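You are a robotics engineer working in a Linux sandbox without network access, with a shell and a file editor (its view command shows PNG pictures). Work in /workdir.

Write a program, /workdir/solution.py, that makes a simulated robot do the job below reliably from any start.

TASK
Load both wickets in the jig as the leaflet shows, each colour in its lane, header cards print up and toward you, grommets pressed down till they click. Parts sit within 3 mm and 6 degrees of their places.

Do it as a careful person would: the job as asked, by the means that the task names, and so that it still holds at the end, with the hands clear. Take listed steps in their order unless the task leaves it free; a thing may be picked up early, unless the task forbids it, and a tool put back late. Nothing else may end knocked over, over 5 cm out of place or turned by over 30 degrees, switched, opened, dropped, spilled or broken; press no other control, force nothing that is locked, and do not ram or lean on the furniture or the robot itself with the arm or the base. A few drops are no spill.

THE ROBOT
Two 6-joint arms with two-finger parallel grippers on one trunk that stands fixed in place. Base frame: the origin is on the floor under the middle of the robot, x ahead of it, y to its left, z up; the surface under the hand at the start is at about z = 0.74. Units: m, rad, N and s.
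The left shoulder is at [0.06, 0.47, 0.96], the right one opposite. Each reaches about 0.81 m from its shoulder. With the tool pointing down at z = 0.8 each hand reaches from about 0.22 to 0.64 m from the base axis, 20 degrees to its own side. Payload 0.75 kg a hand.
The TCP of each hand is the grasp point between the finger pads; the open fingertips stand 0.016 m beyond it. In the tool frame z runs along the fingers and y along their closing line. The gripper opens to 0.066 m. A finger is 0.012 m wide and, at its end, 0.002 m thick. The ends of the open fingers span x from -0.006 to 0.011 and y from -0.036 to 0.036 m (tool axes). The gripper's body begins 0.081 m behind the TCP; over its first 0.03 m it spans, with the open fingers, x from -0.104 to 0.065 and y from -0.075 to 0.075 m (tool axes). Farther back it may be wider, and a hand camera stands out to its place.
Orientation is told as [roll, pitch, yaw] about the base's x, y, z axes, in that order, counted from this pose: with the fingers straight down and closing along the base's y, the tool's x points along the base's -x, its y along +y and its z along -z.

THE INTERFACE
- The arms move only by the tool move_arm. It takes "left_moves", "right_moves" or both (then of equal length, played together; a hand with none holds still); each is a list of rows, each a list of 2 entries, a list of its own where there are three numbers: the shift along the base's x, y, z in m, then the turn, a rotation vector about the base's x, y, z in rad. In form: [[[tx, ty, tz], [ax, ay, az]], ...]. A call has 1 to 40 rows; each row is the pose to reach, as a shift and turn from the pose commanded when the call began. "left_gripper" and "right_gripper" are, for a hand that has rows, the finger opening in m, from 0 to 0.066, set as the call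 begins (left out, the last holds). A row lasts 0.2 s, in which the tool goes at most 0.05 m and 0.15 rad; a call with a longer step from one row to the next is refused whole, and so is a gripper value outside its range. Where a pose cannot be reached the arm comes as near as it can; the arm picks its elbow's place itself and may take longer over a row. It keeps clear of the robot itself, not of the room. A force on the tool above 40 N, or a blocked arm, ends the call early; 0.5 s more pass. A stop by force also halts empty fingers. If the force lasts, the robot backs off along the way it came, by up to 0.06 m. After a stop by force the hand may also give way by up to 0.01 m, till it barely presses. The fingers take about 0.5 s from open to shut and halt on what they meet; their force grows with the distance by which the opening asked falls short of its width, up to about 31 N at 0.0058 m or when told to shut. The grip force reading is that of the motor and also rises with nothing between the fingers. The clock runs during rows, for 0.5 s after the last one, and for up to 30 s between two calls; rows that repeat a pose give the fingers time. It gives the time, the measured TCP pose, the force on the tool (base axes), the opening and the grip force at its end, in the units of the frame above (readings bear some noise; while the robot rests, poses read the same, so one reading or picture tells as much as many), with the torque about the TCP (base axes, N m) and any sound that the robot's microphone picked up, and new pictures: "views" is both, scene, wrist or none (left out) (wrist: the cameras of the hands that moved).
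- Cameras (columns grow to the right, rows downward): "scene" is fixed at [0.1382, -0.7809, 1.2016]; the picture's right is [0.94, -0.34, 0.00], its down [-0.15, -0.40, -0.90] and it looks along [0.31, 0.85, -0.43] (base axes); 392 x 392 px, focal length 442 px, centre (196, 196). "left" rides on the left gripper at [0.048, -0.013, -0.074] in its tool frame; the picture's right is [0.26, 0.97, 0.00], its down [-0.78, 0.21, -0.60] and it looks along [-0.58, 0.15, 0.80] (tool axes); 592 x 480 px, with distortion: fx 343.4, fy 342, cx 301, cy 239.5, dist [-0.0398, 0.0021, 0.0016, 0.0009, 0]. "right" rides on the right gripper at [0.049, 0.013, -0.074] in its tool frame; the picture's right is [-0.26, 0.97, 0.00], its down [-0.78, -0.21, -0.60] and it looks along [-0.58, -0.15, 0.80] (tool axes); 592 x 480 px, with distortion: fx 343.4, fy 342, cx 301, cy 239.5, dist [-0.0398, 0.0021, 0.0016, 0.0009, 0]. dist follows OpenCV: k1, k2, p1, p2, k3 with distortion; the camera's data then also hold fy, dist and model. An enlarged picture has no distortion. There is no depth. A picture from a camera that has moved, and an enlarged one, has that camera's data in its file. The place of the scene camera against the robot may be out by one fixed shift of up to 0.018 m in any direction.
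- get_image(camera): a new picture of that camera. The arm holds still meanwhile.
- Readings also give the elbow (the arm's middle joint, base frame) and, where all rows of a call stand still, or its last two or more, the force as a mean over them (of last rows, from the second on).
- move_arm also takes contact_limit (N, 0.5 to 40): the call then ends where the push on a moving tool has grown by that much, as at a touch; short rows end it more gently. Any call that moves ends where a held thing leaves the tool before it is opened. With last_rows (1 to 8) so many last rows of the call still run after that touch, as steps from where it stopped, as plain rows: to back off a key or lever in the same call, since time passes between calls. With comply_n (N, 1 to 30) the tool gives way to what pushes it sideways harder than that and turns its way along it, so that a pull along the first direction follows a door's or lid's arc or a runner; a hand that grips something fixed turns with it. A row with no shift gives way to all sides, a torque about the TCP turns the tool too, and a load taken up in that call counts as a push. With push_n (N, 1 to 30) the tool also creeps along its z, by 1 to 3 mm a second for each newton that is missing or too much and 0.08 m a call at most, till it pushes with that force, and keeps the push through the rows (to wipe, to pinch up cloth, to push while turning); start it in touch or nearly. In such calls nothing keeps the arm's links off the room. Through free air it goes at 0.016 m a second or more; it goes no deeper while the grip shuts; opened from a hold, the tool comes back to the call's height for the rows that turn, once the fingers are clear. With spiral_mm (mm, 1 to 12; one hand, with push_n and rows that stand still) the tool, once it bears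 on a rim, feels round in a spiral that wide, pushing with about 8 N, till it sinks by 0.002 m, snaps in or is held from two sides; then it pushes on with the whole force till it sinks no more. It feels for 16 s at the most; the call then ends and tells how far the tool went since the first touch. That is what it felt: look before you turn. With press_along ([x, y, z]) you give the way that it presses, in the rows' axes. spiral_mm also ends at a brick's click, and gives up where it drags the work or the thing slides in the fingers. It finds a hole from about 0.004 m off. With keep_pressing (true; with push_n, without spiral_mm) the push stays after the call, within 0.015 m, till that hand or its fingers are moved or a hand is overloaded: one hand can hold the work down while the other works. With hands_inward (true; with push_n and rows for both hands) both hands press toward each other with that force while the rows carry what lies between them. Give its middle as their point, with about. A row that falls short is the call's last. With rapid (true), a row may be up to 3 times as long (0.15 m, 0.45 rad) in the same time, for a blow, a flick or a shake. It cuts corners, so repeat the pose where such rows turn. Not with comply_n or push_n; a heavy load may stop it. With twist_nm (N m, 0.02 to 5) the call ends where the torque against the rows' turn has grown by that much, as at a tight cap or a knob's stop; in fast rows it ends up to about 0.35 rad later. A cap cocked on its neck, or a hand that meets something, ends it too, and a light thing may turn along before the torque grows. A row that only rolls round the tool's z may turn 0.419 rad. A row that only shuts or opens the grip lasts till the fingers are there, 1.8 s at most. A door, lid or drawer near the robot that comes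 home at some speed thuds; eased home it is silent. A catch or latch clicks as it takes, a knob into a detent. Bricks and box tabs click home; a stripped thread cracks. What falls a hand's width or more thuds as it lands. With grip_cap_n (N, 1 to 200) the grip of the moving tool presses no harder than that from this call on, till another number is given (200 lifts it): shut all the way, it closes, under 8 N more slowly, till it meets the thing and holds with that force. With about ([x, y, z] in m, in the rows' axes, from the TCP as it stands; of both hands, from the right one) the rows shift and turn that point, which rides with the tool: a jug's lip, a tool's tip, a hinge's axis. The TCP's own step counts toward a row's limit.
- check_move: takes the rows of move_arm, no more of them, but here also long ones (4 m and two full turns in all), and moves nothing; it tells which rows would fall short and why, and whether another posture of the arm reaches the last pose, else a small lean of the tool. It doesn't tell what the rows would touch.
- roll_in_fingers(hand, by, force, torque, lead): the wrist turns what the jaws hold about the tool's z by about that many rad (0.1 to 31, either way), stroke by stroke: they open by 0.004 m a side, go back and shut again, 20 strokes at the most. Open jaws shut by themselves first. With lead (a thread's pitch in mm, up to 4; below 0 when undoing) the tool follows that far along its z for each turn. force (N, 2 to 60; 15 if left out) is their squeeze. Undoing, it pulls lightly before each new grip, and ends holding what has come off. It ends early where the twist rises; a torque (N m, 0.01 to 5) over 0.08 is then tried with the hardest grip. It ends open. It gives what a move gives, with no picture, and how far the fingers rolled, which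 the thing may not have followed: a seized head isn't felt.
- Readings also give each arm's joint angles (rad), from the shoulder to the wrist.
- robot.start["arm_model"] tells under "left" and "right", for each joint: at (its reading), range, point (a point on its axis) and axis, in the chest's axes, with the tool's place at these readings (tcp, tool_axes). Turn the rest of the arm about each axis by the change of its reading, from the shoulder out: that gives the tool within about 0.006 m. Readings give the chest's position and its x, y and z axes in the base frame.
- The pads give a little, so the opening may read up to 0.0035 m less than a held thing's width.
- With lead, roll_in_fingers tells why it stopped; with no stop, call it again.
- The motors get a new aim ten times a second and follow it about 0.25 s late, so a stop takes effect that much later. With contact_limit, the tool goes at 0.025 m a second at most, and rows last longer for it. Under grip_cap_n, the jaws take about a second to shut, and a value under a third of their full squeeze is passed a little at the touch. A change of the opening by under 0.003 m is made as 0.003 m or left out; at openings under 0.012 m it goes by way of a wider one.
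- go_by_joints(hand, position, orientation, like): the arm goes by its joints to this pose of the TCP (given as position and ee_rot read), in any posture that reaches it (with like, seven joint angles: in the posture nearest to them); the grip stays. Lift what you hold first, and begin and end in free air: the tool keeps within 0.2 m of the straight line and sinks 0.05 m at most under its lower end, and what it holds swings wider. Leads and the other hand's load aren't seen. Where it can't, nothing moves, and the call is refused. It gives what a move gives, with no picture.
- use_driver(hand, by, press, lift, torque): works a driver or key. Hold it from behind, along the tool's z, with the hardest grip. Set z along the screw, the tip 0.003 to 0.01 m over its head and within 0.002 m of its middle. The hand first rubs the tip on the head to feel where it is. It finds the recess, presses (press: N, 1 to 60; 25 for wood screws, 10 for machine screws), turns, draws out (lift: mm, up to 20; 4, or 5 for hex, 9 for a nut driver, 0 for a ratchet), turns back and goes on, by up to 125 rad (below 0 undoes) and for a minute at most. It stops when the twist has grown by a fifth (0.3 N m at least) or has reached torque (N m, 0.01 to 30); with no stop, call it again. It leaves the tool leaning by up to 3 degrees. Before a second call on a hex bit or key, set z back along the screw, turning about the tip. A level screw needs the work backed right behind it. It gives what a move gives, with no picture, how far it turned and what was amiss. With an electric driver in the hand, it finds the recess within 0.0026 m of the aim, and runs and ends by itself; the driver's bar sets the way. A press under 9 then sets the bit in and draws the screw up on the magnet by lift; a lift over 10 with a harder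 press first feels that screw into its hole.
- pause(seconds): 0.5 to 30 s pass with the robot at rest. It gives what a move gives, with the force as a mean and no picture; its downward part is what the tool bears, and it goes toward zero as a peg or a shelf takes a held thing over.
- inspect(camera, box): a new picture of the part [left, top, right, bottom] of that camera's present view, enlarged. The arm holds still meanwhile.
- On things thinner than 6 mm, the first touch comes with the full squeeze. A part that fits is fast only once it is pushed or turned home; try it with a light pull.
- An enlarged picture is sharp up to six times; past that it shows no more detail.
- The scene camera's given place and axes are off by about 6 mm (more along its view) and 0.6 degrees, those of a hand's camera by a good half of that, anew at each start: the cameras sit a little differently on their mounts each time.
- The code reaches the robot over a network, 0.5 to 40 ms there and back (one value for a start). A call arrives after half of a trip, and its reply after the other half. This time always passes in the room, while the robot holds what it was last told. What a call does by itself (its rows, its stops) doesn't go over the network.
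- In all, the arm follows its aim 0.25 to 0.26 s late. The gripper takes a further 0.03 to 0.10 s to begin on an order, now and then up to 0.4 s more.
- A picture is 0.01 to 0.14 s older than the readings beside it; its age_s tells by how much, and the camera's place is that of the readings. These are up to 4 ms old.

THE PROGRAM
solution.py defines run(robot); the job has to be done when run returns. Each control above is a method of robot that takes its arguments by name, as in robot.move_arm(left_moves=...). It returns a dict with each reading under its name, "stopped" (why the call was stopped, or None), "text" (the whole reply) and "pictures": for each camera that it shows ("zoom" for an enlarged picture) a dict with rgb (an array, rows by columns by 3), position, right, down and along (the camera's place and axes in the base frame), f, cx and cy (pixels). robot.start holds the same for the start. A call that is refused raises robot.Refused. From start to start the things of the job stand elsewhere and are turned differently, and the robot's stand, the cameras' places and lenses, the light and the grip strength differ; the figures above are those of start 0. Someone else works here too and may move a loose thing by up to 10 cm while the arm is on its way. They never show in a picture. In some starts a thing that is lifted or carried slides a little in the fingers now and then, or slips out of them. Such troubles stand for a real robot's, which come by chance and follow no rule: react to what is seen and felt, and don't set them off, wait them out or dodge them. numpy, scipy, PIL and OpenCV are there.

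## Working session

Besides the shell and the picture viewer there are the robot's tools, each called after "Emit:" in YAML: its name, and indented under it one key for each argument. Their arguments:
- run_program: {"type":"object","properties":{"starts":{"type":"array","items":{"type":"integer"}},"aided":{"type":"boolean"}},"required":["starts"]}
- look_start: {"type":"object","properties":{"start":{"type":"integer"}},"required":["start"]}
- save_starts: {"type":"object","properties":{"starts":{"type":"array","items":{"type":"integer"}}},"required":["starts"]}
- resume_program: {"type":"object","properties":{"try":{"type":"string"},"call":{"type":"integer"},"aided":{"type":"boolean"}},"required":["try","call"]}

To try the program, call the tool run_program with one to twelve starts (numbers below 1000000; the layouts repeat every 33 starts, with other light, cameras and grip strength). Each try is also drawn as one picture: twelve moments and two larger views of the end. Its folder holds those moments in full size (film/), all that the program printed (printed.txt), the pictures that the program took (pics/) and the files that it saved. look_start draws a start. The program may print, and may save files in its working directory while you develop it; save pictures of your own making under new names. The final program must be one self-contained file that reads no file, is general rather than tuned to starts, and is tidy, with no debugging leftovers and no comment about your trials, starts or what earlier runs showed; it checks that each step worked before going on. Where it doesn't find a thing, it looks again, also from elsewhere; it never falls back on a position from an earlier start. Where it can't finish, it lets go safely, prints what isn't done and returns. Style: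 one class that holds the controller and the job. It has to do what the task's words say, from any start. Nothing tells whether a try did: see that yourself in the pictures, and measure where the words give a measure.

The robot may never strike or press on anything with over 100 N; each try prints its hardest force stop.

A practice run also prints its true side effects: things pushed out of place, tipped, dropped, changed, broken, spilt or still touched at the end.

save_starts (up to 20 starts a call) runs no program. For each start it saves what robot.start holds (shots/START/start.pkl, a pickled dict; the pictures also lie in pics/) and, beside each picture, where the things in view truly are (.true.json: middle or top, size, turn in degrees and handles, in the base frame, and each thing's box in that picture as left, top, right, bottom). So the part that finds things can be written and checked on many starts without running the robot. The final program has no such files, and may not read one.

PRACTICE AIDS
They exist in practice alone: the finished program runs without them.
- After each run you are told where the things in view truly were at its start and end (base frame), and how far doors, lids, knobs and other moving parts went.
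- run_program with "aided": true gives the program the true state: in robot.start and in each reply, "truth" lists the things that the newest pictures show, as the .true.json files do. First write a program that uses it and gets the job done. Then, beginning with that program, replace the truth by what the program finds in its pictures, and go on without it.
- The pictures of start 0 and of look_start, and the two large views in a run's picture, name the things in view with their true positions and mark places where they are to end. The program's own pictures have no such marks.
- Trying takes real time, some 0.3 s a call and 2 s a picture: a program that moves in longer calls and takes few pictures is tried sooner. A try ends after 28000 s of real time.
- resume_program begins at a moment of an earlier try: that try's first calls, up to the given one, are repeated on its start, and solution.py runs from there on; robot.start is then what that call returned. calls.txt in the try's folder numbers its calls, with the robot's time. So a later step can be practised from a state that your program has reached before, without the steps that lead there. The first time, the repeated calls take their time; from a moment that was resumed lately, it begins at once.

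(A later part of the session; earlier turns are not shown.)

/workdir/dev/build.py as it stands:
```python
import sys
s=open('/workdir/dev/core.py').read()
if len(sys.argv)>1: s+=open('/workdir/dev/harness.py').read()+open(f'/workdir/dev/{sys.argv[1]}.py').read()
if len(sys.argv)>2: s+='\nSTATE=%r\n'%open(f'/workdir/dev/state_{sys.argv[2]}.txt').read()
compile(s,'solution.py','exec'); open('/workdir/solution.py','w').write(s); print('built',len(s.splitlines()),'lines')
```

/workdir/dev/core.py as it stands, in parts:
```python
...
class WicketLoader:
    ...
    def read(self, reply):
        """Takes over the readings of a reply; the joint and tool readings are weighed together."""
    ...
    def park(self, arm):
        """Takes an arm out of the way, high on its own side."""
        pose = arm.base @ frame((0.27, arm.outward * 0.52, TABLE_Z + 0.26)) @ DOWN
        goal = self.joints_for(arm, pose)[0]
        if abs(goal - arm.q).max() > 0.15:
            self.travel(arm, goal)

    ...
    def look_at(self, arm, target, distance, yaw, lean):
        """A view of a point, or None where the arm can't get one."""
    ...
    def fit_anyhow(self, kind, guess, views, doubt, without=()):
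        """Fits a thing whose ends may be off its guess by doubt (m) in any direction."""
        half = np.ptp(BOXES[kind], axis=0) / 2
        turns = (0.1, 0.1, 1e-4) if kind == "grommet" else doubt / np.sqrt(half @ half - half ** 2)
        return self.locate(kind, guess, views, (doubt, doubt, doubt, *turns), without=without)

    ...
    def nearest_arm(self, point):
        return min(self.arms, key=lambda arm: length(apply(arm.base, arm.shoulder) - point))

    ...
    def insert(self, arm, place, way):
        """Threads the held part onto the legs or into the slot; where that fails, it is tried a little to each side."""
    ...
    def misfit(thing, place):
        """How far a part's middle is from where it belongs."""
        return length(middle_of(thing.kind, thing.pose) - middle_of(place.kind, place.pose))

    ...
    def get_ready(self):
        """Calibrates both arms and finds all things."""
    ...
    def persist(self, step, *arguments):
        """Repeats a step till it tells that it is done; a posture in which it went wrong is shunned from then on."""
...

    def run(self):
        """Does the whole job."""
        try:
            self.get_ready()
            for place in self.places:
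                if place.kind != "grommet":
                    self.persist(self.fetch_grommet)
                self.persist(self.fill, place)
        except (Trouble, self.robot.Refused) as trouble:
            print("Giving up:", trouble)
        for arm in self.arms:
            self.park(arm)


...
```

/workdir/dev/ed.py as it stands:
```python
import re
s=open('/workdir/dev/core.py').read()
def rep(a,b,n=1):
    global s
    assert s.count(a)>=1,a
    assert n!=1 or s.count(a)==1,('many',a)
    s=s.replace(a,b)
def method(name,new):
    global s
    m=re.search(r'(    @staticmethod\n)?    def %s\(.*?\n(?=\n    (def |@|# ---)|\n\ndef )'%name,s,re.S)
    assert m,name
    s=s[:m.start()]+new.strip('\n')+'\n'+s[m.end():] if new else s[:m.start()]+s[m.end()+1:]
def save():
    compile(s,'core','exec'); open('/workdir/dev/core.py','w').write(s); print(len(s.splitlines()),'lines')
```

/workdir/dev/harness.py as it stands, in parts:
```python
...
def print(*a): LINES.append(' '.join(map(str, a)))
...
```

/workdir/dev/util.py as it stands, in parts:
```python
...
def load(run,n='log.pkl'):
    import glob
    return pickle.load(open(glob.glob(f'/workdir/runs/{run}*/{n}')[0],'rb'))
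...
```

```bash
cd /workdir; cut -c1-130 runs/032_start1/dev.txt | grep -v "press" | head -90; grep press runs/032_start1/dev.txt | cut -c1-90 | head -24
```

```text
[0] SHOVE
  [14] shove [-107.3  144.1   13.7] [3.3, -6.6, 7.4]
  [15] shove [-106.9  155.1   13.7] [4.0, -6.7, 6.9]
  [21] shoved (3.7 16.2 -0.4|0.1 0.3 -0.2)
[21] PICK blue l c0.5 y-0 l-0 at(-77,0,4)
  [63] thread x24 (-1.1 1.7 -8.8)
  [80] seated [-0.3 -0.4 -0.4] s0.89 true[-1.  0.  0.] y0 t0 
[80] PICK pink r c2.7 y-0 l20 at(-77,0,6)
Trouble: the pink isn't where it was
  [90] best_fit pink 6s #11 0.26 0.10 0.95 0.75 -> 0.95
  [96] best_fit pink 3s #15 0.00 0.00 0.87 0.66 -> 0.87
  [96] FOUND pink [-185. -293.    7.] y-22 t0 true[-2. -1. -0.] y-21 t0
[96] PICK pink r c6.6 y180 l5 at(-122,0,4) VIA(-135,-287,0,-66)
[125] PICK pink l c1.5 y-0 l20 at(-92,0,6)
  [162] thread x17 (-1.2 2.5 -6.7)
  [175] seated [-0.9  0.4 -0.4] s0.86 true[-0.  1.  0.] y0 t0 
[175] PICK head l c0.5 y-0 l5 at(-1,0,-2)
  [213] thread x19 (0.3 0.3 -6.3)
  [227] seated [-0.5 -2.1 -0.4] s0.78 true[-1.  0.  0.] y1 t0 
[227] PICK head r c4.7 y-0 l-5 at(-1,0,-2) VIA(-179,-183,0,-50)
[256] PICK head l c1.5 y-0 l20 at(-1,0,-0)
  [296] thread x17 (-1.8 0.1 -6.7)
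  [309] seated [-0.2  0.1 -0.3] s0.83 true[ 0. -0.  0.] y0 t0 
[309] PICK grom l c0.4 y-15 l5 at(0,0,7)
  [313] #51 fit_resti grom s0.82 n76 c0.8 (-0.2 0.3 -0.2|0.0 0.0 -0.0)
  [314] #52 fit_resti grom s0.82 n76 c0.8 (0.3 -0.0 -0.2|-0.0 0.0 -0.0)
  [321] shut 12.7 mm 6 N
  [323] #53 check_gri grom s0.84 n44 c0.1 (0.3 0.1 0.1|0.1 0.8 0.0)
  [326] #54 check_gri grom s0.93 n40 c0.8 (-0.1 0.1 0.3|-0.1 -0.3 -0.0)
  [326] #55 measure_w wick s0.90 n156 c1.0 (-0.2 -0.1 0.8|1.3 0.2 0.3)
  [348] thread x21 (-1.5 2.6 -6.6)
  [349] #56 check_gri grom s0.95 n39 c0.8 (0.1 -0.0 -0.0|-0.1 -0.1 -0.0)
  [356] lower x7 (-0.4 0.7 0.8) [-2.1, 2.2, 3.5]
  [357] shut 12.5 mm 33 N
  [374] #57 fit_anyho grom s0.85 n114 c1.0 (0.4 -0.0 -0.1|0.1 -0.7 0.0)
  [374] seated [ 0.3 -0.2 -0.1] s0.85 true[-0.  0.  1.] y259 t0 snap
[374] PICK grom l c0.7 y-0 l-10 at(0,0,7)
  [377] #58 fit_resti grom s0.90 n70 c0.9 (0.6 0.6 -1.3|0.0 -0.0 0.0)
  [378] #59 fit_resti grom s0.91 n70 c0.8 (0.1 0.0 -0.5|0.0 -0.0 0.0)
  [388] shut 12.0 mm 9 N
  [390] #60 check_gri grom s0.74 n42 c0.8 (-0.6 0.4 -0.7|0.0 0.5 0.0)
  [390] #61 check_gri grom s0.71 n42 c0.8 (-0.6 0.4 -0.7|0.0 0.6 0.1)
  [394] #62 check_gri grom s0.83 n42 c1.0 (0.0 0.0 0.1|0.0 0.0 0.0)
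  [394] #63 measure_w wick s0.77 n126 c1.0 (0.2 0.2 -0.5|-1.0 -0.0 1.0)
  [418] thread x23 (-2.3 1.6 -7.0)
  [419] #64 check_gri grom s0.87 n45 c0.9 (-0.5 -0.2 1.3|0.0 -0.2 0.0)
  [425] lower x6 (0.2 -0.7 1.6) [0.8, 0.0, 4.4]
  [426] shut 12.5 mm 33 N
  [447] #65 fit_anyho grom s0.85 n114 c1.0 (0.1 0.3 0.5|0.4 -0.5 -0.0)
  [447] seated [ 0.1 -0.3  0.5] s0.85 true[-0.  0.  1.] y264 t1 snap
[447] PICK grom l c0.8 y-15 l15 at(0,0,7)
  [450] #66 fit_resti grom s0.84 n75 c0.8 (0.7 -0.1 0.2|0.0 0.0 0.0)
  [451] #67 fit_resti grom s0.86 n76 c0.8 (-0.1 0.0 -0.2|-0.0 0.0 -0.0)
  [461] shut 12.9 mm 6 N
  [463] #68 check_gri grom s0.96 n45 c0.8 (0.7 0.0 0.2|0.0 0.7 0.0)
  [466] #69 check_gri grom s0.82 n45 c0.9 (-0.1 0.0 0.1|0.0 0.2 -0.0)
  [466] #70 measure_w wick s0.82 n164 c1.0 (-0.0 -0.4 -0.0|0.6 -0.1 0.6)
  [482] thread x15 (-1.0 0.8 -7.3)
  [483] #71 check_gri grom s0.85 n46 c0.9 (-0.4 0.1 0.5|0.1 -0.4 0.0)
  [486] lower x3 (-0.6 -0.3 1.9) [1.3, -1.6, 2.3]
  [487] shut 12.7 mm 33 N
  [508] #72 fit_anyho grom s0.91 n109 c1.0 (-0.2 0.5 0.4|-0.2 -0.3 0.0)
  [508] seated [0.  0.6 0.4] s0.91 true[-0. -1. -0.] y38 t0 snap
[508] PICK grom r c1.9 y45 l25 at(0,0,6)
  [513] #73 fit_resti grom s0.97 n72 c0.9 (0.6 0.1 -0.4|-0.0 0.0 -0.0)
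  [515] #74 fit_resti grom s0.96 n70 c0.9 (-0.0 0.0 0.1|0.0 0.0 0.0)
  [527] shut 12.6 mm 8 N
  [529] #75 check_gri grom s0.96 n45 c0.9 (0.9 0.8 1.0|-0.1 0.2 0.0)
  [534] #76 check_gri grom s0.96 n45 c0.7 (0.1 0.1 -0.0|0.4 -0.2 0.0)
  [534] #77 measure_w wick s0.85 n125 c1.0 (0.2 0.0 -0.2|-0.1 -0.5 -0.0)
  [548] thread x13 (-0.9 -0.9 -6.3)
  [549] #78 check_gri grom s0.96 n46 c0.7 (-0.4 -0.3 0.3|0.3 -0.4 -0.0)
  [558] lower x9 (-0.3 -0.8 1.4) [-3.7, -5.2, 4.7]
  [559] shut 12.7 mm 33 N
  [579] #79 fit_anyho grom s0.90 n114 c1.0 (-0.1 0.0 0.3|0.6 0.4 0.0)
  [579] seated [-0.  -0.   0.3] s0.90 true[ 0.  0. -0.] y-66 t0 snap
  [358] press [ 0.8 68.  62.5] [4.6, -2.0, 7.3]
  [359] press [-0.5 67.9 62.1] [-2.3, 1.6, 7.8]
  [360] press [-0.5 67.9 62.1] [-1.5, 1.0, 9.0]
  [361] press [-0.8 68.2 62.1] [-1.9, 0.7, 11.1]
  [362] press [-0.3 68.2 62. ] [-0.6, 0.7, 13.3]
  [363] press [ 0.8 68.  62.1] [4.5, -2.8, 16.0]
  [364] press [-0.4 68.1 61.8] [-0.5, 0.2, 18.1]
  [365] press [-0.2 68.3 60.9] [3.4, -1.5, 19.1]
  [366] press [-0.3 68.4 61.3] [-0.7, 0.6, 1.9]
  [427] press [ 0.1 35.2 63.4] [1.9, -1.3, 7.2]
  [428] press [-1.1 35.4 63.4] [-1.5, 2.2, 8.7]
  [429] press [-1.2 35.1 63. ] [-0.1, 0.7, 12.0]
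  [430] press [-1.3 35.  63.1] [-0.4, 1.1, 12.8]
  [431] press [-1.3 34.7 62.5] [3.6, -4.1, 15.8]
  [432] press [-1.4 34.7 62.4] [5.1, -3.5, 17.6]
  [433] press [-2.  34.9 62. ] [1.5, -1.4, 16.6]
  [434] press [-1.7 35.5 62.3] [-0.6, 1.2, -1.9]
  [488] press [ -1.  -35.4  63.1] [-3.5, 3.7, 4.5]
  [489] press [ -1.  -35.4  63.1] [0.3, 0.1, 7.1]
  [490] press [ -0.2 -35.5  63. ] [0.5, -0.7, 9.7]
  [491] press [  0.3 -35.5  62.7] [-0.4, 0.6, 12.4]
  [492] press [ -0.1 -35.5  62.7] [-1.5, 2.0, 14.5]
  [493] press [ -0.1 -35.4  62.6] [1.8, -0.6, 16.6]
  [494] press [ -0.7 -35.5  62.4] [1.4, -1.1, 18.7]
```

View /workdir/runs/032_start1/film.png

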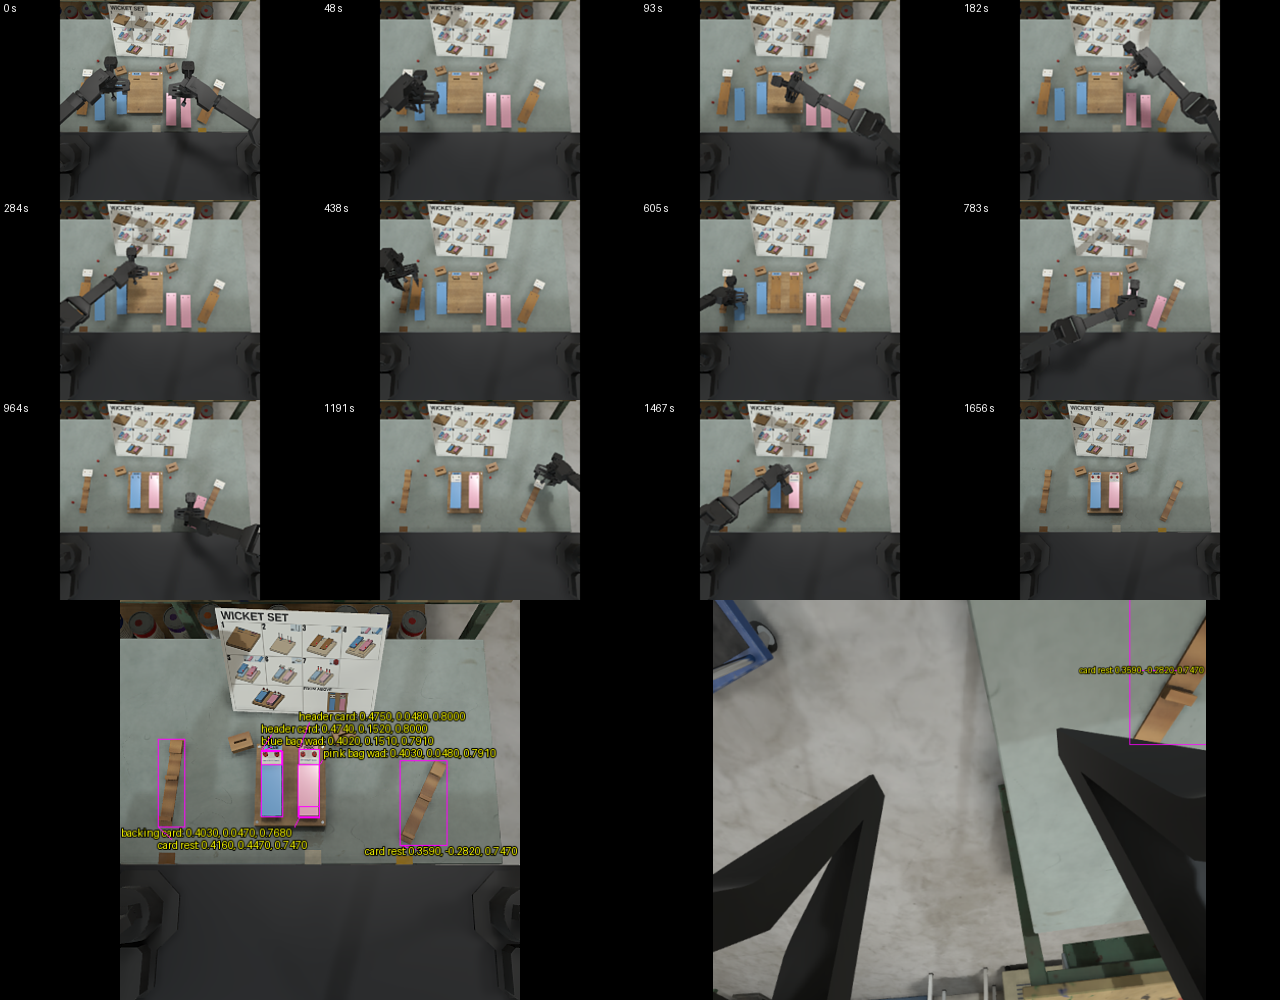

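```bash
cd /workdir; python - <<'E'
import sys; sys.path.insert(0,'/workdir/dev')
from ed import *
rep('''    def run(self):
        """Does the whole job."""
        try:
            self.get_ready()
            for place in self.places:
                if place.kind != "grommet":
                    self.persist(self.fetch_grommet)
                self.persist(self.fill, place)
        except (Trouble, self.robot.Refused) as trouble:
            print("Giving up:", trouble)
        for arm in self.arms:
            self.park(arm)
''','''    def review(self):
        """Measures once more all that shows of the loaded parts."""
        for lane in self.lanes:
            target = np.array([-0.04, lane.y, 0.06])
            views = [self.look_at(self.nearest_arm(target), target, 0.24, yaw, -0.1) for yaw in (-0.6, 0.6)]
            views = [view for view in views if view]
            for thing in (place.thing for place in self.places if place.lane is lane and views):
                fit = self.fit_anyhow(thing.kind, thing.pose, views, 0.0007, [thing])
                if fit.support > 0.7 and fit.count > 40:
                    thing.pose = fit.pose

    def report(self):
        """Prints what isn't done."""
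        faults = [] if self.places else ["nothing is loaded"]
        for place in self.places:
            name = f"the {place.kind} at height {place.pose[2, 3]:.3f} m in the {place.lane.colour} lane"
            if not place.thing:
                faults.append(f"{name} is missing")
            elif self.misfit(place.thing, place) > 0.003:
                faults.append(f"{name} is {1000 * self.misfit(place.thing, place):.0f} mm off")
            elif place.kind == "grommet" and not place.thing.snapped:
                faults.append(f"{name} didn't click")
        print("Not done: " + "; ".join(faults) if faults else "Done: both wickets are loaded.")

    def run(self):
        """Does the whole job and takes the hands away."""
        failures = (Trouble, self.robot.Refused)
        try:
            self.get_ready()
            for place in self.places:
                if place.kind != "grommet":
                    self.persist(self.fetch_grommet)
                self.persist(self.fill, place)
            self.review()
        except failures as trouble:
            print("Giving up:", trouble)
            with suppress(*failures):
                self.recover()
        for arm in self.arms:
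            with suppress(*failures):
                self.park(arm)
        self.report()
''')
save()
E
cat > dev/e2.py <<'E'
VERBOSE = ()
class Enough(BaseException): pass
def experiment(job):
    job.verbose = False; old = job.recover; job.patience = 25
    def recover():
        if sum('SHOVE' in x or x.startswith('Trouble') for x in LINES) > 9: raise Enough
        old()
    job.recover = recover
    with suppress(Enough): job.run()
    job.robot.get_image(camera='scene')
E
cat > dev/judge.py <<'E'
import sys,glob,pickle,json,numpy as np,re,os
J=json.load(open('/workdir/dev/jigs.json')); J.update({'3':(.48,.15),'4':(.48,-.1)})
def judge(d):
    s=int(d.split('start')[-1]); x,y=J[str(s%33)]
    log=pickle.load(open(d+'/log.pkl','rb'))['log']; L=open(d+'/dev.txt').read().split('\n')
    P=[]
    for side,col in((.052,'blue'),(-.052,'pink')):
        P+=[('wicket',x,y+side,.786),('backing',x-.077,y+side,.768),(col,x-.077,y+side,.777),(col,x-.077,y+side,.791),('header',x-.005,y+side,.8),('grommet',x,y+side+.016,.808),('grommet',x,y+side-.016,.808)]
    out=[];worst=0
    for k,*c in P:
        got=None
        for l in log[::-1]:
            T=[t for t in (l[2].get('truth') or []) if k in t['name'] and np.linalg.norm((np.subtract(t['centre'],c))*(1,1,2.5))<.015] if l[2].get('pictures') else []
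            if T: got=T[0]; break
        if not got: out.append('NO '+k); continue
        e=np.subtract(got['centre'],c)*1e3; yaw=(got['yaw']+180)%180-90 if k!='grommet' else 0; worst=max(worst,np.linalg.norm(e))
        if np.linalg.norm(e)>2.1 or abs(yaw)>3 or got['tilt']>3: out.append('%s%s y%.0f t%.0f'%(k,e.round(),yaw,got['tilt']))
    n=lambda w:sum(w in l for l in L)
    print(os.path.basename(d),'calls',len(log),'worst %.1f'%worst,out,'picks',n('PICK'),'threads',n('thread x'),'snaps',n('snap'),'troubles',n('Trouble'),[l[:150] for l in L if l.startswith(('Not done','Giving','Traceback'))])
for a in sys.argv[1:]:
    for d in sorted(glob.glob(f'/workdir/runs/{a}*'),key=lambda d:int(d.split('start')[-1])):
        if os.path.exists(d+'/log.pkl'): judge(d)
E
python dev/judge.py 032; python dev/build.py e2
```

```text
1637 lines
032_start1 calls 582 worst 1.4 ['pink[ 0. -0.  0.] y0 t180'] picks 11 threads 8 snaps 4 troubles 1 []
built 1779 lines
```

Emit:
run_program:
  starts: [2,3,4,5,6,7,8,9]
  aided: true

```text
start 2: the program ran to its end; ended at 1365 s after 772 calls; force stops 0; side effects: none; picture: runs/033_start2/film.png
truly, at the start (base frame, m): wire wicket middle [0.487, 0.237, 0.786], turned -90.0 degrees; backing card middle [0.342, 0.458, 0.756], turned -87.0 degrees; blue bag wad middle [0.585, 0.117, 0.747], turned 178.0 degrees; blue bag wad middle [0.282, 0.279, 0.747], turned -68.0 degrees; header card middle [0.494, 0.467, 0.756], turned -87.0 degrees; backing card middle [0.323, -0.245, 0.756], turned -81.0 degrees; pink bag wad middle [0.343, -0.061, 0.747], turned -81.0 degrees; pink bag wad middle [0.328, -0.15, 0.747], turned -91.0 degrees; header card middle [0.473, -0.221, 0.756], turned -81.0 degrees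; rubber grommet middle [0.609, 0.344, 0.746], turned 58.0 degrees; rubber grommet middle [0.658, -0.13, 0.746], turned -102.0 degrees; rubber grommet middle [0.565, -0.159, 0.746], turned 129.0 degrees; card rest middle [0.37, -0.237, 0.747], turned -81.0 degrees; wire holder middle [0.487, 0.237, 0.753], turned -90.0 degrees; wire holder middle [0.493, -0.043, 0.753], turned -104.0 degrees; card rest middle [0.389, 0.461, 0.747], turned -87.0 degrees
truly, at the end (base frame, m): wire wicket middle [0.48, 0.152, 0.786], turned -90.0 degrees; backing card middle [0.342, 0.458, 0.756], turned -87.0 degrees; blue bag wad middle [0.585, 0.117, 0.747], turned 178.0 degrees; blue bag wad middle [0.282, 0.279, 0.747], turned -68.0 degrees; header card middle [0.494, 0.467, 0.756], turned -87.0 degrees; backing card middle [0.323, -0.245, 0.756], turned -81.0 degrees; pink bag wad middle [0.343, -0.061, 0.747], turned -81.0 degrees; pink bag wad middle [0.328, -0.15, 0.747], turned -91.0 degrees; header card middle [0.473, -0.221, 0.756], turned -81.0 degrees; rubber grommet middle [0.609, 0.344, 0.746], turned 58.0 degrees; rubber grommet middle [0.464, 0.317, 0.746], turned -11.0 degrees; rubber grommet middle [0.658, -0.13, 0.746], turned -102.0 degrees; rubber grommet middle [0.565, -0.159, 0.746], turned 129.0 degrees; wire holder middle [0.494, -0.048, 0.753], turned -105.0 degrees; card rest middle [0.37, -0.237, 0.747], turned -81.0 degrees; card rest middle [0.389, 0.461, 0.747], turned -87.0 degrees
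real 748 s ["Trouble: the wicket doesn't go in", "Trouble: the wicket isn't where it was", "Trouble: the wicket isn't where it was", 'Trouble: no wicket was found', 'Trouble: no wicket was found', 'Trouble: no wicket was found', 'Trouble: no wicket was found', 'Trouble: no wicket was found']

start 3: the program ran to its end; ended at 1402 s after 982 calls; force stops 0; side effects: none; picture: runs/033_start3/film.png
truly, at the start (base frame, m): wire wicket middle [0.503, 0.382, 0.786], turned -121.0 degrees; backing card middle [0.33, 0.531, 0.756], turned -76.0 degrees; blue bag wad middle [0.356, 0.308, 0.747], turned -91.0 degrees; blue bag wad middle [0.349, 0.386, 0.747], turned -87.0 degrees; header card middle [0.477, 0.567, 0.756], turned -76.0 degrees; wire wicket middle [0.553, -0.007, 0.786], turned -79.0 degrees; backing card middle [0.418, -0.251, 0.756], turned -72.0 degrees; pink bag wad middle [0.31, -0.008, 0.747], turned -88.0 degrees; pink bag wad middle [0.369, -0.105, 0.747], turned -85.0 degrees; header card middle [0.563, -0.204, 0.756], turned -72.0 degrees; rubber grommet middle [0.585, 0.22, 0.746], turned 131.0 degrees; rubber grommet middle [0.571, 0.334, 0.746], turned 93.0 degrees; rubber grommet middle [0.256, 0.056, 0.746], turned 33.0 degrees; rubber grommet middle [0.577, 0.079, 0.746], turned 29.0 degrees; wire holder middle [0.503, 0.382, 0.753], turned -121.0 degrees; wire holder middle [0.553, -0.007, 0.753], turned -79.0 degrees
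truly, at the end (base frame, m): wire wicket middle [0.48, 0.202, 0.786], turned -90.0 degrees; backing card middle [0.402, 0.203, 0.768], turned -90.0 degrees; blue bag wad middle [0.403, 0.202, 0.777], turned -90.0 degrees; blue bag wad middle [0.403, 0.202, 0.791], turned -90.0 degrees; header card middle [0.475, 0.202, 0.8], turned -90.0 degrees; wire wicket middle [0.48, 0.098, 0.786], turned -90.0 degrees; backing card middle [0.404, 0.098, 0.768], turned -90.0 degrees; pink bag wad middle [0.403, 0.098, 0.777], turned -90.0 degrees; pink bag wad middle [0.403, 0.098, 0.791], turned -90.0 degrees; header card middle [0.475, 0.098, 0.8], turned -90.0 degrees; rubber grommet middle [0.48, 0.114, 0.808], turned 115.0 degrees; rubber grommet middle [0.48, 0.186, 0.808], turned 63.0 degrees; rubber grommet middle [0.48, 0.082, 0.808], turned 137.0 degrees; rubber grommet middle [0.48, 0.218, 0.808], turned 66.0 degrees; card rest middle [0.375, 0.542, 0.747], turned -76.0 degrees; wire holder middle [0.501, 0.384, 0.753], turned -121.0 degrees
real 781 s ['Done: both wickets are loaded.']

start 4: the program ran to its end; ended at 1523 s after 1096 calls; force stops 0; side effects: none; picture: runs/033_start4/film.png
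truly, at the start (base frame, m): wire wicket middle [0.469, 0.063, 0.786], turned -101.0 degrees; backing card middle [0.348, 0.245, 0.756], turned -90.0 degrees; blue bag wad middle [0.307, 0.074, 0.747], turned -85.0 degrees; blue bag wad middle [0.342, 0.17, 0.747], turned -88.0 degrees; header card middle [0.5, 0.245, 0.756], turned -90.0 degrees; wire wicket middle [0.454, -0.239, 0.786], turned -83.0 degrees; backing card middle [0.323, -0.445, 0.756], turned -77.0 degrees; pink bag wad middle [0.309, -0.29, 0.747], turned -68.0 degrees; pink bag wad middle [0.596, -0.491, 0.747], turned 17.0 degrees; header card middle [0.471, -0.411, 0.756], turned -77.0 degrees; rubber grommet middle [0.529, 0.152, 0.746], turned -70.0 degrees; rubber grommet middle [0.517, -0.318, 0.746], turned 35.0 degrees; wire holder middle [0.469, 0.063, 0.753], turned -101.0 degrees; wire holder middle [0.454, -0.239, 0.753], turned -83.0 degrees; card rest middle [0.369, -0.435, 0.747], turned -77.0 degrees; card rest middle [0.395, 0.245, 0.747], turned -90.0 degrees
truly, at the end (base frame, m): wire wicket middle [0.48, -0.048, 0.786], turned -90.0 degrees; blue bag wad middle [0.403, -0.048, 0.777], turned -90.0 degrees; blue bag wad middle [0.402, -0.048, 0.791], turned -90.0 degrees; header card middle [0.474, -0.048, 0.8], turned -90.0 degrees; wire wicket middle [0.48, -0.152, 0.786], turned -90.0 degrees; backing card middle [0.402, -0.152, 0.768], turned -90.0 degrees; pink bag wad middle [0.403, -0.152, 0.777], turned -90.0 degrees; pink bag wad middle [0.403, -0.152, 0.791], turned -90.0 degrees; header card middle [0.475, -0.152, 0.8], turned -90.0 degrees; rubber grommet middle [0.48, -0.032, 0.808], turned 135.0 degrees; rubber grommet middle [0.48, -0.064, 0.808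], turned -130.0 degrees; rubber grommet middle [0.48, -0.136, 0.808], turned -73.0 degrees; card rest middle [0.369, -0.435, 0.747], turned -77.0 degrees; card rest middle [0.395, 0.245, 0.747], turned -90.0 degrees; wire holder middle [0.452, -0.24, 0.753], turned -83.0 degrees
real 851 s ['Trouble: the right arm was stopped: stopped in row 7 (right hand): the', 'Done: both wickets are loaded.']

start 5: the program ran to its end; ended at 419 s after 247 calls; force stops 0; side effects: none; picture: runs/033_start5/film.png
truly, at the start (base frame, m): wire wicket middle [0.522, 0.161, 0.786], turned -113.0 degrees; backing card middle [0.35, 0.383, 0.756], turned -107.0 degrees; blue bag wad middle [0.326, 0.154, 0.747], turned -94.0 degrees; blue bag wad middle [0.31, 0.252, 0.747], turned -89.0 degrees; header card middle [0.495, 0.338, 0.756], turned -107.0 degrees; wire wicket middle [0.485, -0.228, 0.786], turned -96.0 degrees; backing card middle [0.407, -0.375, 0.756], turned -106.0 degrees; pink bag wad middle [0.336, -0.175, 0.747], turned -84.0 degrees; pink bag wad middle [0.334, -0.257, 0.747], turned -89.0 degrees; header card middle [0.554, -0.416, 0.756], turned -106.0 degrees; rubber grommet middle [0.564, 0.04, 0.746], turned 28.0 degrees; rubber grommet middle [0.619, 0.231, 0.746], turned 24.0 degrees; rubber grommet middle [0.541, -0.283, 0.746], turned 37.0 degrees; rubber grommet middle [0.542, -0.193, 0.746], turned 146.0 degrees; card rest middle [0.452, -0.388, 0.747], turned -106.0 degrees; wire holder middle [0.485, -0.228, 0.753], turned -96.0 degrees
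truly, at the end (base frame, m): backing card middle [0.394, 0.305, 0.75], turned -112.0 degrees; blue bag wad middle [0.326, 0.154, 0.747], turned -94.0 degrees; blue bag wad middle [0.31, 0.252, 0.747], turned -89.0 degrees; header card middle [0.495, 0.338, 0.756], turned -107.0 degrees; backing card middle [0.407, -0.375, 0.756], turned -106.0 degrees; pink bag wad middle [0.336, -0.175, 0.747], turned -84.0 degrees; pink bag wad middle [0.334, -0.257, 0.747], turned -89.0 degrees; header card middle [0.554, -0.416, 0.756], turned -106.0 degrees; card rest middle [0.395, 0.369, 0.747], turned -107.0 degrees; wire holder middle [0.521, 0.162, 0.753], turned -113.0 degrees; card rest middle [0.452, -0.388, 0.747], turned -106.0 degrees; wire holder middle [0.483, -0.229, 0.753], turned -96.0 degrees
real 289 s ['Trouble: the left arm was stopped: stopped in row 12 (left hand): the ', "Trouble: the backing can't be reached", "Trouble: the backing can't be reached", "Trouble: the backing can't be reached", "Trouble: the backing can't be reached", "Trouble: the backing can't be reached"]

start 6: the program ran to its end; ended at 1514 s after 1093 calls; force stops 0; side effects: none; picture: runs/033_start6/film.png
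truly, at the start (base frame, m): wire wicket middle [0.497, 0.269, 0.786], turned -93.0 degrees; backing card middle [0.348, 0.445, 0.756], turned -90.0 degrees; blue bag wad middle [0.291, 0.265, 0.747], turned -105.0 degrees; blue bag wad middle [0.309, 0.369, 0.747], turned -91.0 degrees; header card middle [0.5, 0.445, 0.756], turned -90.0 degrees; wire wicket middle [0.589, -0.057, 0.786], turned -72.0 degrees; backing card middle [0.329, -0.29, 0.756], turned -95.0 degrees; pink bag wad middle [0.31, -0.072, 0.747], turned -87.0 degrees; pink bag wad middle [0.362, -0.151, 0.747], turned -89.0 degrees; header card middle [0.48, -0.303, 0.756], turned -95.0 degrees; rubber grommet middle [0.398, 0.561, 0.746], turned 32.0 degrees; rubber grommet middle [0.489, 0.5, 0.746], turned 27.0 degrees; rubber grommet middle [0.595, 0.126, 0.746], turned 128.0 degrees; rubber grommet middle [0.574, -0.15, 0.746], turned -122.0 degrees; card rest middle [0.376, -0.294, 0.747], turned -95.0 degrees; wire holder middle [0.497, 0.269, 0.753], turned -93.0 degrees
truly, at the end (base frame, m): wire wicket middle [0.48, 0.152, 0.786], turned -90.0 degrees; backing card middle [0.402, 0.153, 0.768], turned -90.0 degrees; blue bag wad middle [0.402, 0.152, 0.777], turned -90.0 degrees; blue bag wad middle [0.403, 0.152, 0.791], turned -90.0 degrees; header card middle [0.475, 0.152, 0.8], turned -90.0 degrees; wire wicket middle [0.48, 0.048, 0.786], turned -90.0 degrees; backing card middle [0.402, 0.048, 0.768], turned -90.0 degrees; pink bag wad middle [0.403, 0.048, 0.777], turned -90.0 degrees; pink bag wad middle [0.403, 0.048, 0.791], turned -90.0 degrees; header card middle [0.474, 0.048, 0.8], turned -90.0 degrees; rubber grommet middle [0.48, 0.168, 0.809], turned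 -49.0 degrees; rubber grommet middle [0.48, 0.136, 0.809], turned -14.0 degrees; rubber grommet middle [0.48, 0.064, 0.808], turned 110.0 degrees; rubber grommet middle [0.48, 0.032, 0.808], turned -104.0 degrees; card rest middle [0.395, 0.445, 0.747], turned -90.0 degrees; card rest middle [0.375, -0.294, 0.747], turned -95.0 degrees
real 855 s ["Trouble: the wicket doesn't go in", 'Done: both wickets are loaded.']

start 7: the program ran to its end; ended at 1458 s after 974 calls; force stops 0; side effects: none; picture: runs/033_start7/film.png
truly, at the start (base frame, m): wire wicket middle [0.608, 0.182, 0.786], turned -80.0 degrees; backing card middle [0.346, 0.412, 0.756], turned -92.0 degrees; blue bag wad middle [0.42, 0.208, 0.747], turned -96.0 degrees; blue bag wad middle [0.421, 0.305, 0.747], turned -96.0 degrees; header card middle [0.498, 0.406, 0.756], turned -92.0 degrees; wire wicket middle [0.591, -0.099, 0.786], turned -79.0 degrees; backing card middle [0.376, -0.288, 0.756], turned -91.0 degrees; pink bag wad middle [0.414, -0.118, 0.747], turned -92.0 degrees; pink bag wad middle [0.449, -0.205, 0.747], turned -87.0 degrees; header card middle [0.528, -0.29, 0.756], turned -91.0 degrees; rubber grommet middle [0.603, 0.344, 0.746], turned -45.0 degrees; rubber grommet middle [0.395, 0.496, 0.746], turned 43.0 degrees; rubber grommet middle [0.592, -0.165, 0.746], turned 20.0 degrees; rubber grommet middle [0.495, -0.363, 0.746], turned 163.0 degrees; card rest middle [0.423, -0.289, 0.747], turned -91.0 degrees; wire holder middle [0.591, -0.099, 0.753], turned -79.0 degrees
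truly, at the end (base frame, m): wire wicket middle [0.53, 0.102, 0.786], turned -91.0 degrees; backing card middle [0.452, 0.102, 0.768], turned -90.0 degrees; blue bag wad middle [0.453, 0.102, 0.777], turned -90.0 degrees; blue bag wad middle [0.452, 0.102, 0.791], turned -90.0 degrees; header card middle [0.525, -0.002, 0.8], turned -90.0 degrees; pink bag wad middle [0.453, -0.002, 0.777], turned -90.0 degrees; pink bag wad middle [0.453, -0.002, 0.791], turned -90.0 degrees; header card middle [0.524, 0.102, 0.8], turned -90.0 degrees; rubber grommet middle [0.529, 0.086, 0.809], turned -77.0 degrees; rubber grommet middle [0.53, 0.118, 0.809], turned -71.0 degrees; rubber grommet middle [0.53, -0.018, 0.808], turned 152.0 degrees; card rest middle [0.392, 0.41, 0.747], turned -92.0 degrees; card rest middle [0.423, -0.289, 0.747], turned -91.0 degrees
real 837 s ['Done: both wickets are loaded.']

start 8: the program ran to its end; ended at 1312 s after 862 calls; force stops 0; side effects: none; picture: runs/033_start8/film.png
truly, at the start (base frame, m): wire wicket middle [0.553, 0.186, 0.786], turned -84.0 degrees; backing card middle [0.388, 0.317, 0.756], turned -72.0 degrees; blue bag wad middle [0.379, 0.18, 0.747], turned -86.0 degrees; blue bag wad middle [0.415, 0.472, 0.747], turned 100.0 degrees; header card middle [0.533, 0.363, 0.756], turned -72.0 degrees; wire wicket middle [0.574, -0.158, 0.786], turned -103.0 degrees; backing card middle [0.366, -0.371, 0.756], turned -106.0 degrees; pink bag wad middle [0.36, -0.142, 0.747], turned -101.0 degrees; pink bag wad middle [0.476, -0.265, 0.747], turned -89.0 degrees; header card middle [0.512, -0.413, 0.756], turned -106.0 degrees; rubber grommet middle [0.609, -0.049, 0.746], turned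 122.0 degrees; rubber grommet middle [0.672, 0.282, 0.746], turned -149.0 degrees; rubber grommet middle [0.598, -0.289, 0.746], turned 127.0 degrees; rubber grommet middle [0.627, 0.049, 0.746], turned 112.0 degrees; wire holder middle [0.553, 0.186, 0.753], turned -84.0 degrees; card rest middle [0.412, -0.384, 0.747], turned -106.0 degrees
truly, at the end (base frame, m): wire wicket middle [0.53, 0.052, 0.786], turned -90.0 degrees; backing card middle [0.453, 0.052, 0.768], turned -90.0 degrees; blue bag wad middle [0.453, 0.053, 0.777], turned -90.0 degrees; blue bag wad middle [0.453, 0.053, 0.791], turned -90.0 degrees; header card middle [0.525, 0.052, 0.8], turned -90.0 degrees; wire wicket middle [0.53, -0.052, 0.786], turned -90.0 degrees; backing card middle [0.453, -0.052, 0.768], turned -90.0 degrees; pink bag wad middle [0.453, -0.052, 0.791], turned -90.0 degrees; pink bag wad middle [0.453, -0.053, 0.777], turned -90.0 degrees; header card middle [0.525, -0.052, 0.8], turned -90.0 degrees; rubber grommet middle [0.53, 0.036, 0.808], turned 120.0 degrees; rubber grommet middle [0.53, -0.036, 0.808], turned -154.0 degrees; rubber grommet middle [0.53, 0.068, 0.808], turned 36.0 degrees; card rest middle [0.412, -0.384, 0.747], turned -106.0 degrees; card rest middle [0.433, 0.331, 0.747], turned -72.0 degrees
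real 753 s ['Not done: the backing at height 0.026 m in the pink lane is 4 mm off']

start 9: the program ran to its end; ended at 1235 s after 866 calls; force stops 0; side effects: none; picture: runs/033_start9/film.png
truly, at the start (base frame, m): wire wicket middle [0.5, 0.193, 0.786], turned -87.0 degrees; backing card middle [0.43, 0.306, 0.756], turned -90.0 degrees; blue bag wad middle [0.398, 0.115, 0.747], turned -90.0 degrees; blue bag wad middle [0.359, 0.206, 0.747], turned -100.0 degrees; header card middle [0.582, 0.305, 0.756], turned -90.0 degrees; wire wicket middle [0.538, -0.209, 0.786], turned -71.0 degrees; backing card middle [0.354, -0.44, 0.756], turned -76.0 degrees; pink bag wad middle [0.389, -0.22, 0.747], turned 93.0 degrees; pink bag wad middle [0.379, -0.314, 0.747], turned -91.0 degrees; header card middle [0.501, -0.402, 0.756], turned -76.0 degrees; rubber grommet middle [0.618, 0.088, 0.746], turned 9.0 degrees; rubber grommet middle [0.546, 0.061, 0.746], turned -8.0 degrees; rubber grommet middle [0.539, -0.329, 0.746], turned 75.0 degrees; card rest middle [0.4, -0.428, 0.747], turned -76.0 degrees; wire holder middle [0.538, -0.209, 0.753], turned -71.0 degrees; wire holder middle [0.5, 0.193, 0.753], turned -87.0 degrees
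truly, at the end (base frame, m): wire wicket middle [0.53, 0.002, 0.786], turned -90.0 degrees; blue bag wad middle [0.453, 0.002, 0.777], turned -90.0 degrees; blue bag wad middle [0.453, 0.002, 0.791], turned -90.0 degrees; header card middle [0.525, 0.001, 0.8], turned -90.0 degrees; wire wicket middle [0.53, -0.102, 0.786], turned -89.0 degrees; backing card middle [0.453, -0.102, 0.768], turned -90.0 degrees; pink bag wad middle [0.453, -0.102, 0.791], turned -90.0 degrees; pink bag wad middle [0.453, -0.102, 0.777], turned -90.0 degrees; header card middle [0.524, -0.102, 0.8], turned -90.0 degrees; rubber grommet middle [0.53, 0.018, 0.808], turned -7.0 degrees; rubber grommet middle [0.53, -0.014, 0.808], turned 25.0 degrees; card rest middle [0.4, -0.428, 0.747], turned -76.0 degrees; card rest middle [0.477, 0.306, 0.747], turned -90.0 degrees
real 694 s ['Done: both wickets are loaded.']
```

```bash
cd /workdir; python dev/judge.py 033; cut -c1-150 runs/033_start2/dev.txt | head -60
```

```text
033_start2 calls 773 worst 0.0 ['NO backing', 'NO blue', 'NO blue', 'NO header', 'NO grommet', 'NO grommet', 'NO wicket', 'NO backing', 'NO pink', 'NO pink', 'NO header', 'NO grommet', 'NO grommet'] picks 3 threads 10 snaps 0 troubles 10 []
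033_start3 calls 983 worst 1.4 [] picks 18 threads 14 snaps 4 troubles 0 []
033_start4 calls 1097 worst 1.0 [] picks 16 threads 21 snaps 4 troubles 1 []
033_start5 calls 248 worst 0.0 ['NO backing', 'NO blue', 'NO blue', 'NO header', 'NO grommet', 'NO grommet', 'NO backing', 'NO pink', 'NO pink', 'NO header', 'NO grommet', 'NO grommet'] picks 4 threads 2 snaps 0 troubles 6 []
033_start6 calls 1094 worst 1.4 [] picks 17 threads 22 snaps 4 troubles 1 []
033_start7 calls 975 worst 1.4 [] picks 16 threads 14 snaps 4 troubles 0 []
033_start8 calls 863 worst 1.0 [] picks 16 threads 15 snaps 4 troubles 0 ['Not done: the backing at height 0.026 m in the pink lane is 4 mm off']
033_start9 calls 867 worst 1.0 [] picks 14 threads 14 snaps 4 troubles 0 []
[76] PICK wick l c0.4 y-0 l5 at(0,0,68)
  [111] thread x17 (2.3 -0.2 4.1)
  [132] thread x15 (-2.6 0.3 -6.5)
  [142] seated [-0.2  0.5 -0.3] s0.92 true[ 0. -0.  0.] y0 t0 
[142] PICK wick l c3.6 y180 l-30 at(1,-0,50)
  [200] thread x32 (0.7 -0.2 -0.6)
  [232] thread x26 (-0.3 -1.0 -0.9)
  [259] thread x21 (-0.2 -0.8 -0.8)
  [286] thread x21 (1.5 -1.0 -0.6)
  [313] thread x21 (0.8 -0.8 -0.4)
  [343] thread x24 (0.4 -0.6 -0.4)
  [371] thread x22 (1.1 -0.6 0.1)
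  [403] thread x26 (1.4 -0.3 -0.2)
Trouble: the wicket doesn't go in
Trouble: the wicket isn't where it was
  [432] best_fit wicket 2s #102 0.23 0.64 0.53 0.56 -> 0.64
  [439] best_fit wicket 1s #106 0.00 0.24 0.25 0.27 
  [450] best_fit wicket 2s #112 0.27 0.32 0.39 0.46 
  [462] best_fit wicket 3s #118 0.36 0.44 0.48 0.38 
  [474] best_fit wicket 3s #124 0.50 0.35 0.34 0.43 
  [486] best_fit wicket 3s #130 1.00 0.18 0.14 0.18 
  [498] best_fit wicket 3s #136 0.00 0.38 0.56 0.32 -> 0.56
  [508] best_fit wicket 2s #140 0.00 0.32 0.32 0.30 
  [520] best_fit wicket 3s #146 0.00 0.79 0.32 0.96 
  [532] best_fit wicket 3s #152 0.40 0.35 0.32 0.32 
  [544] best_fit wicket 3s #158 0.00 0.28 0.28 0.29 
  [556] best_fit wicket 3s #164 0.00 0.49 0.49 0.33 
  [568] best_fit wicket 3s #170 0.00 0.30 0.29 0.29 
  [580] best_fit wicket 2s #176 0.00 0.41 0.58 0.50 -> 0.58
  [586] best_fit wicket 1s #180 0.00 0.34 0.63 0.33 
  [598] best_fit wicket 3s #186 0.00 0.32 0.31 0.30 
  [610] best_fit wicket 2s #192 0.21 0.41 0.36 
  [622] best_fit wicket 3s #197 0.17 0.58 0.42 0.40 -> 0.58
  [629] best_fit wicket 2s #201 0.00 0.32 0.19 0.30 
  [642] best_fit wicket 2s #207 0.20 0.44 0.40 0.43 
  [654] best_fit wicket 2s #213 0.22 0.39 0.41 0.35 
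  [666] best_fit wicket 2s #219 0.00 0.22 0.22 0.20 
  [678] best_fit wicket 2s #225 0.37 0.37 0.37 0.34 
  [690] best_fit wicket 2s #231 0.00 0.91 0.34 0.36 -> 0.91
  [697] best_fit wicket 1s #235 0.00 0.96 0.96 0.97 -> 0.96
  [697] FOUND wicket [186. 212.   2.] y75 t90 true[-186. -160.   44.] y0 t0
[697] PICK AGAIN wicket
Trouble: the wicket isn't where it was
  [711] best_fit wicket 3s #242 0.00 0.52 0.46 0.20 -> 0.52
  [718] best_fit wicket 1s #246 0.29 0.39 0.44 
  [729] best_fit wicket 2s #251 0.00 0.37 0.20 0.33 
  [741] best_fit wicket 3s #257 0.62 0.52 0.60 0.45 -> 0.62
  [748] best_fit wicket 1s #261 0.42 0.45 0.40 0.38 
  [759] best_fit wicket 2s #267 0.00 0.30 0.28 0.29 
  [771] best_fit wicket 2s #273 1.00 0.10 0.24 0.11 
Trouble: no wicket was found
Trouble: no wicket was found
Trouble: no wicket was found
Trouble: no wicket was found
Trouble: no wicket was found
Trouble: no wicket was found
Trouble: no wicket was found
```

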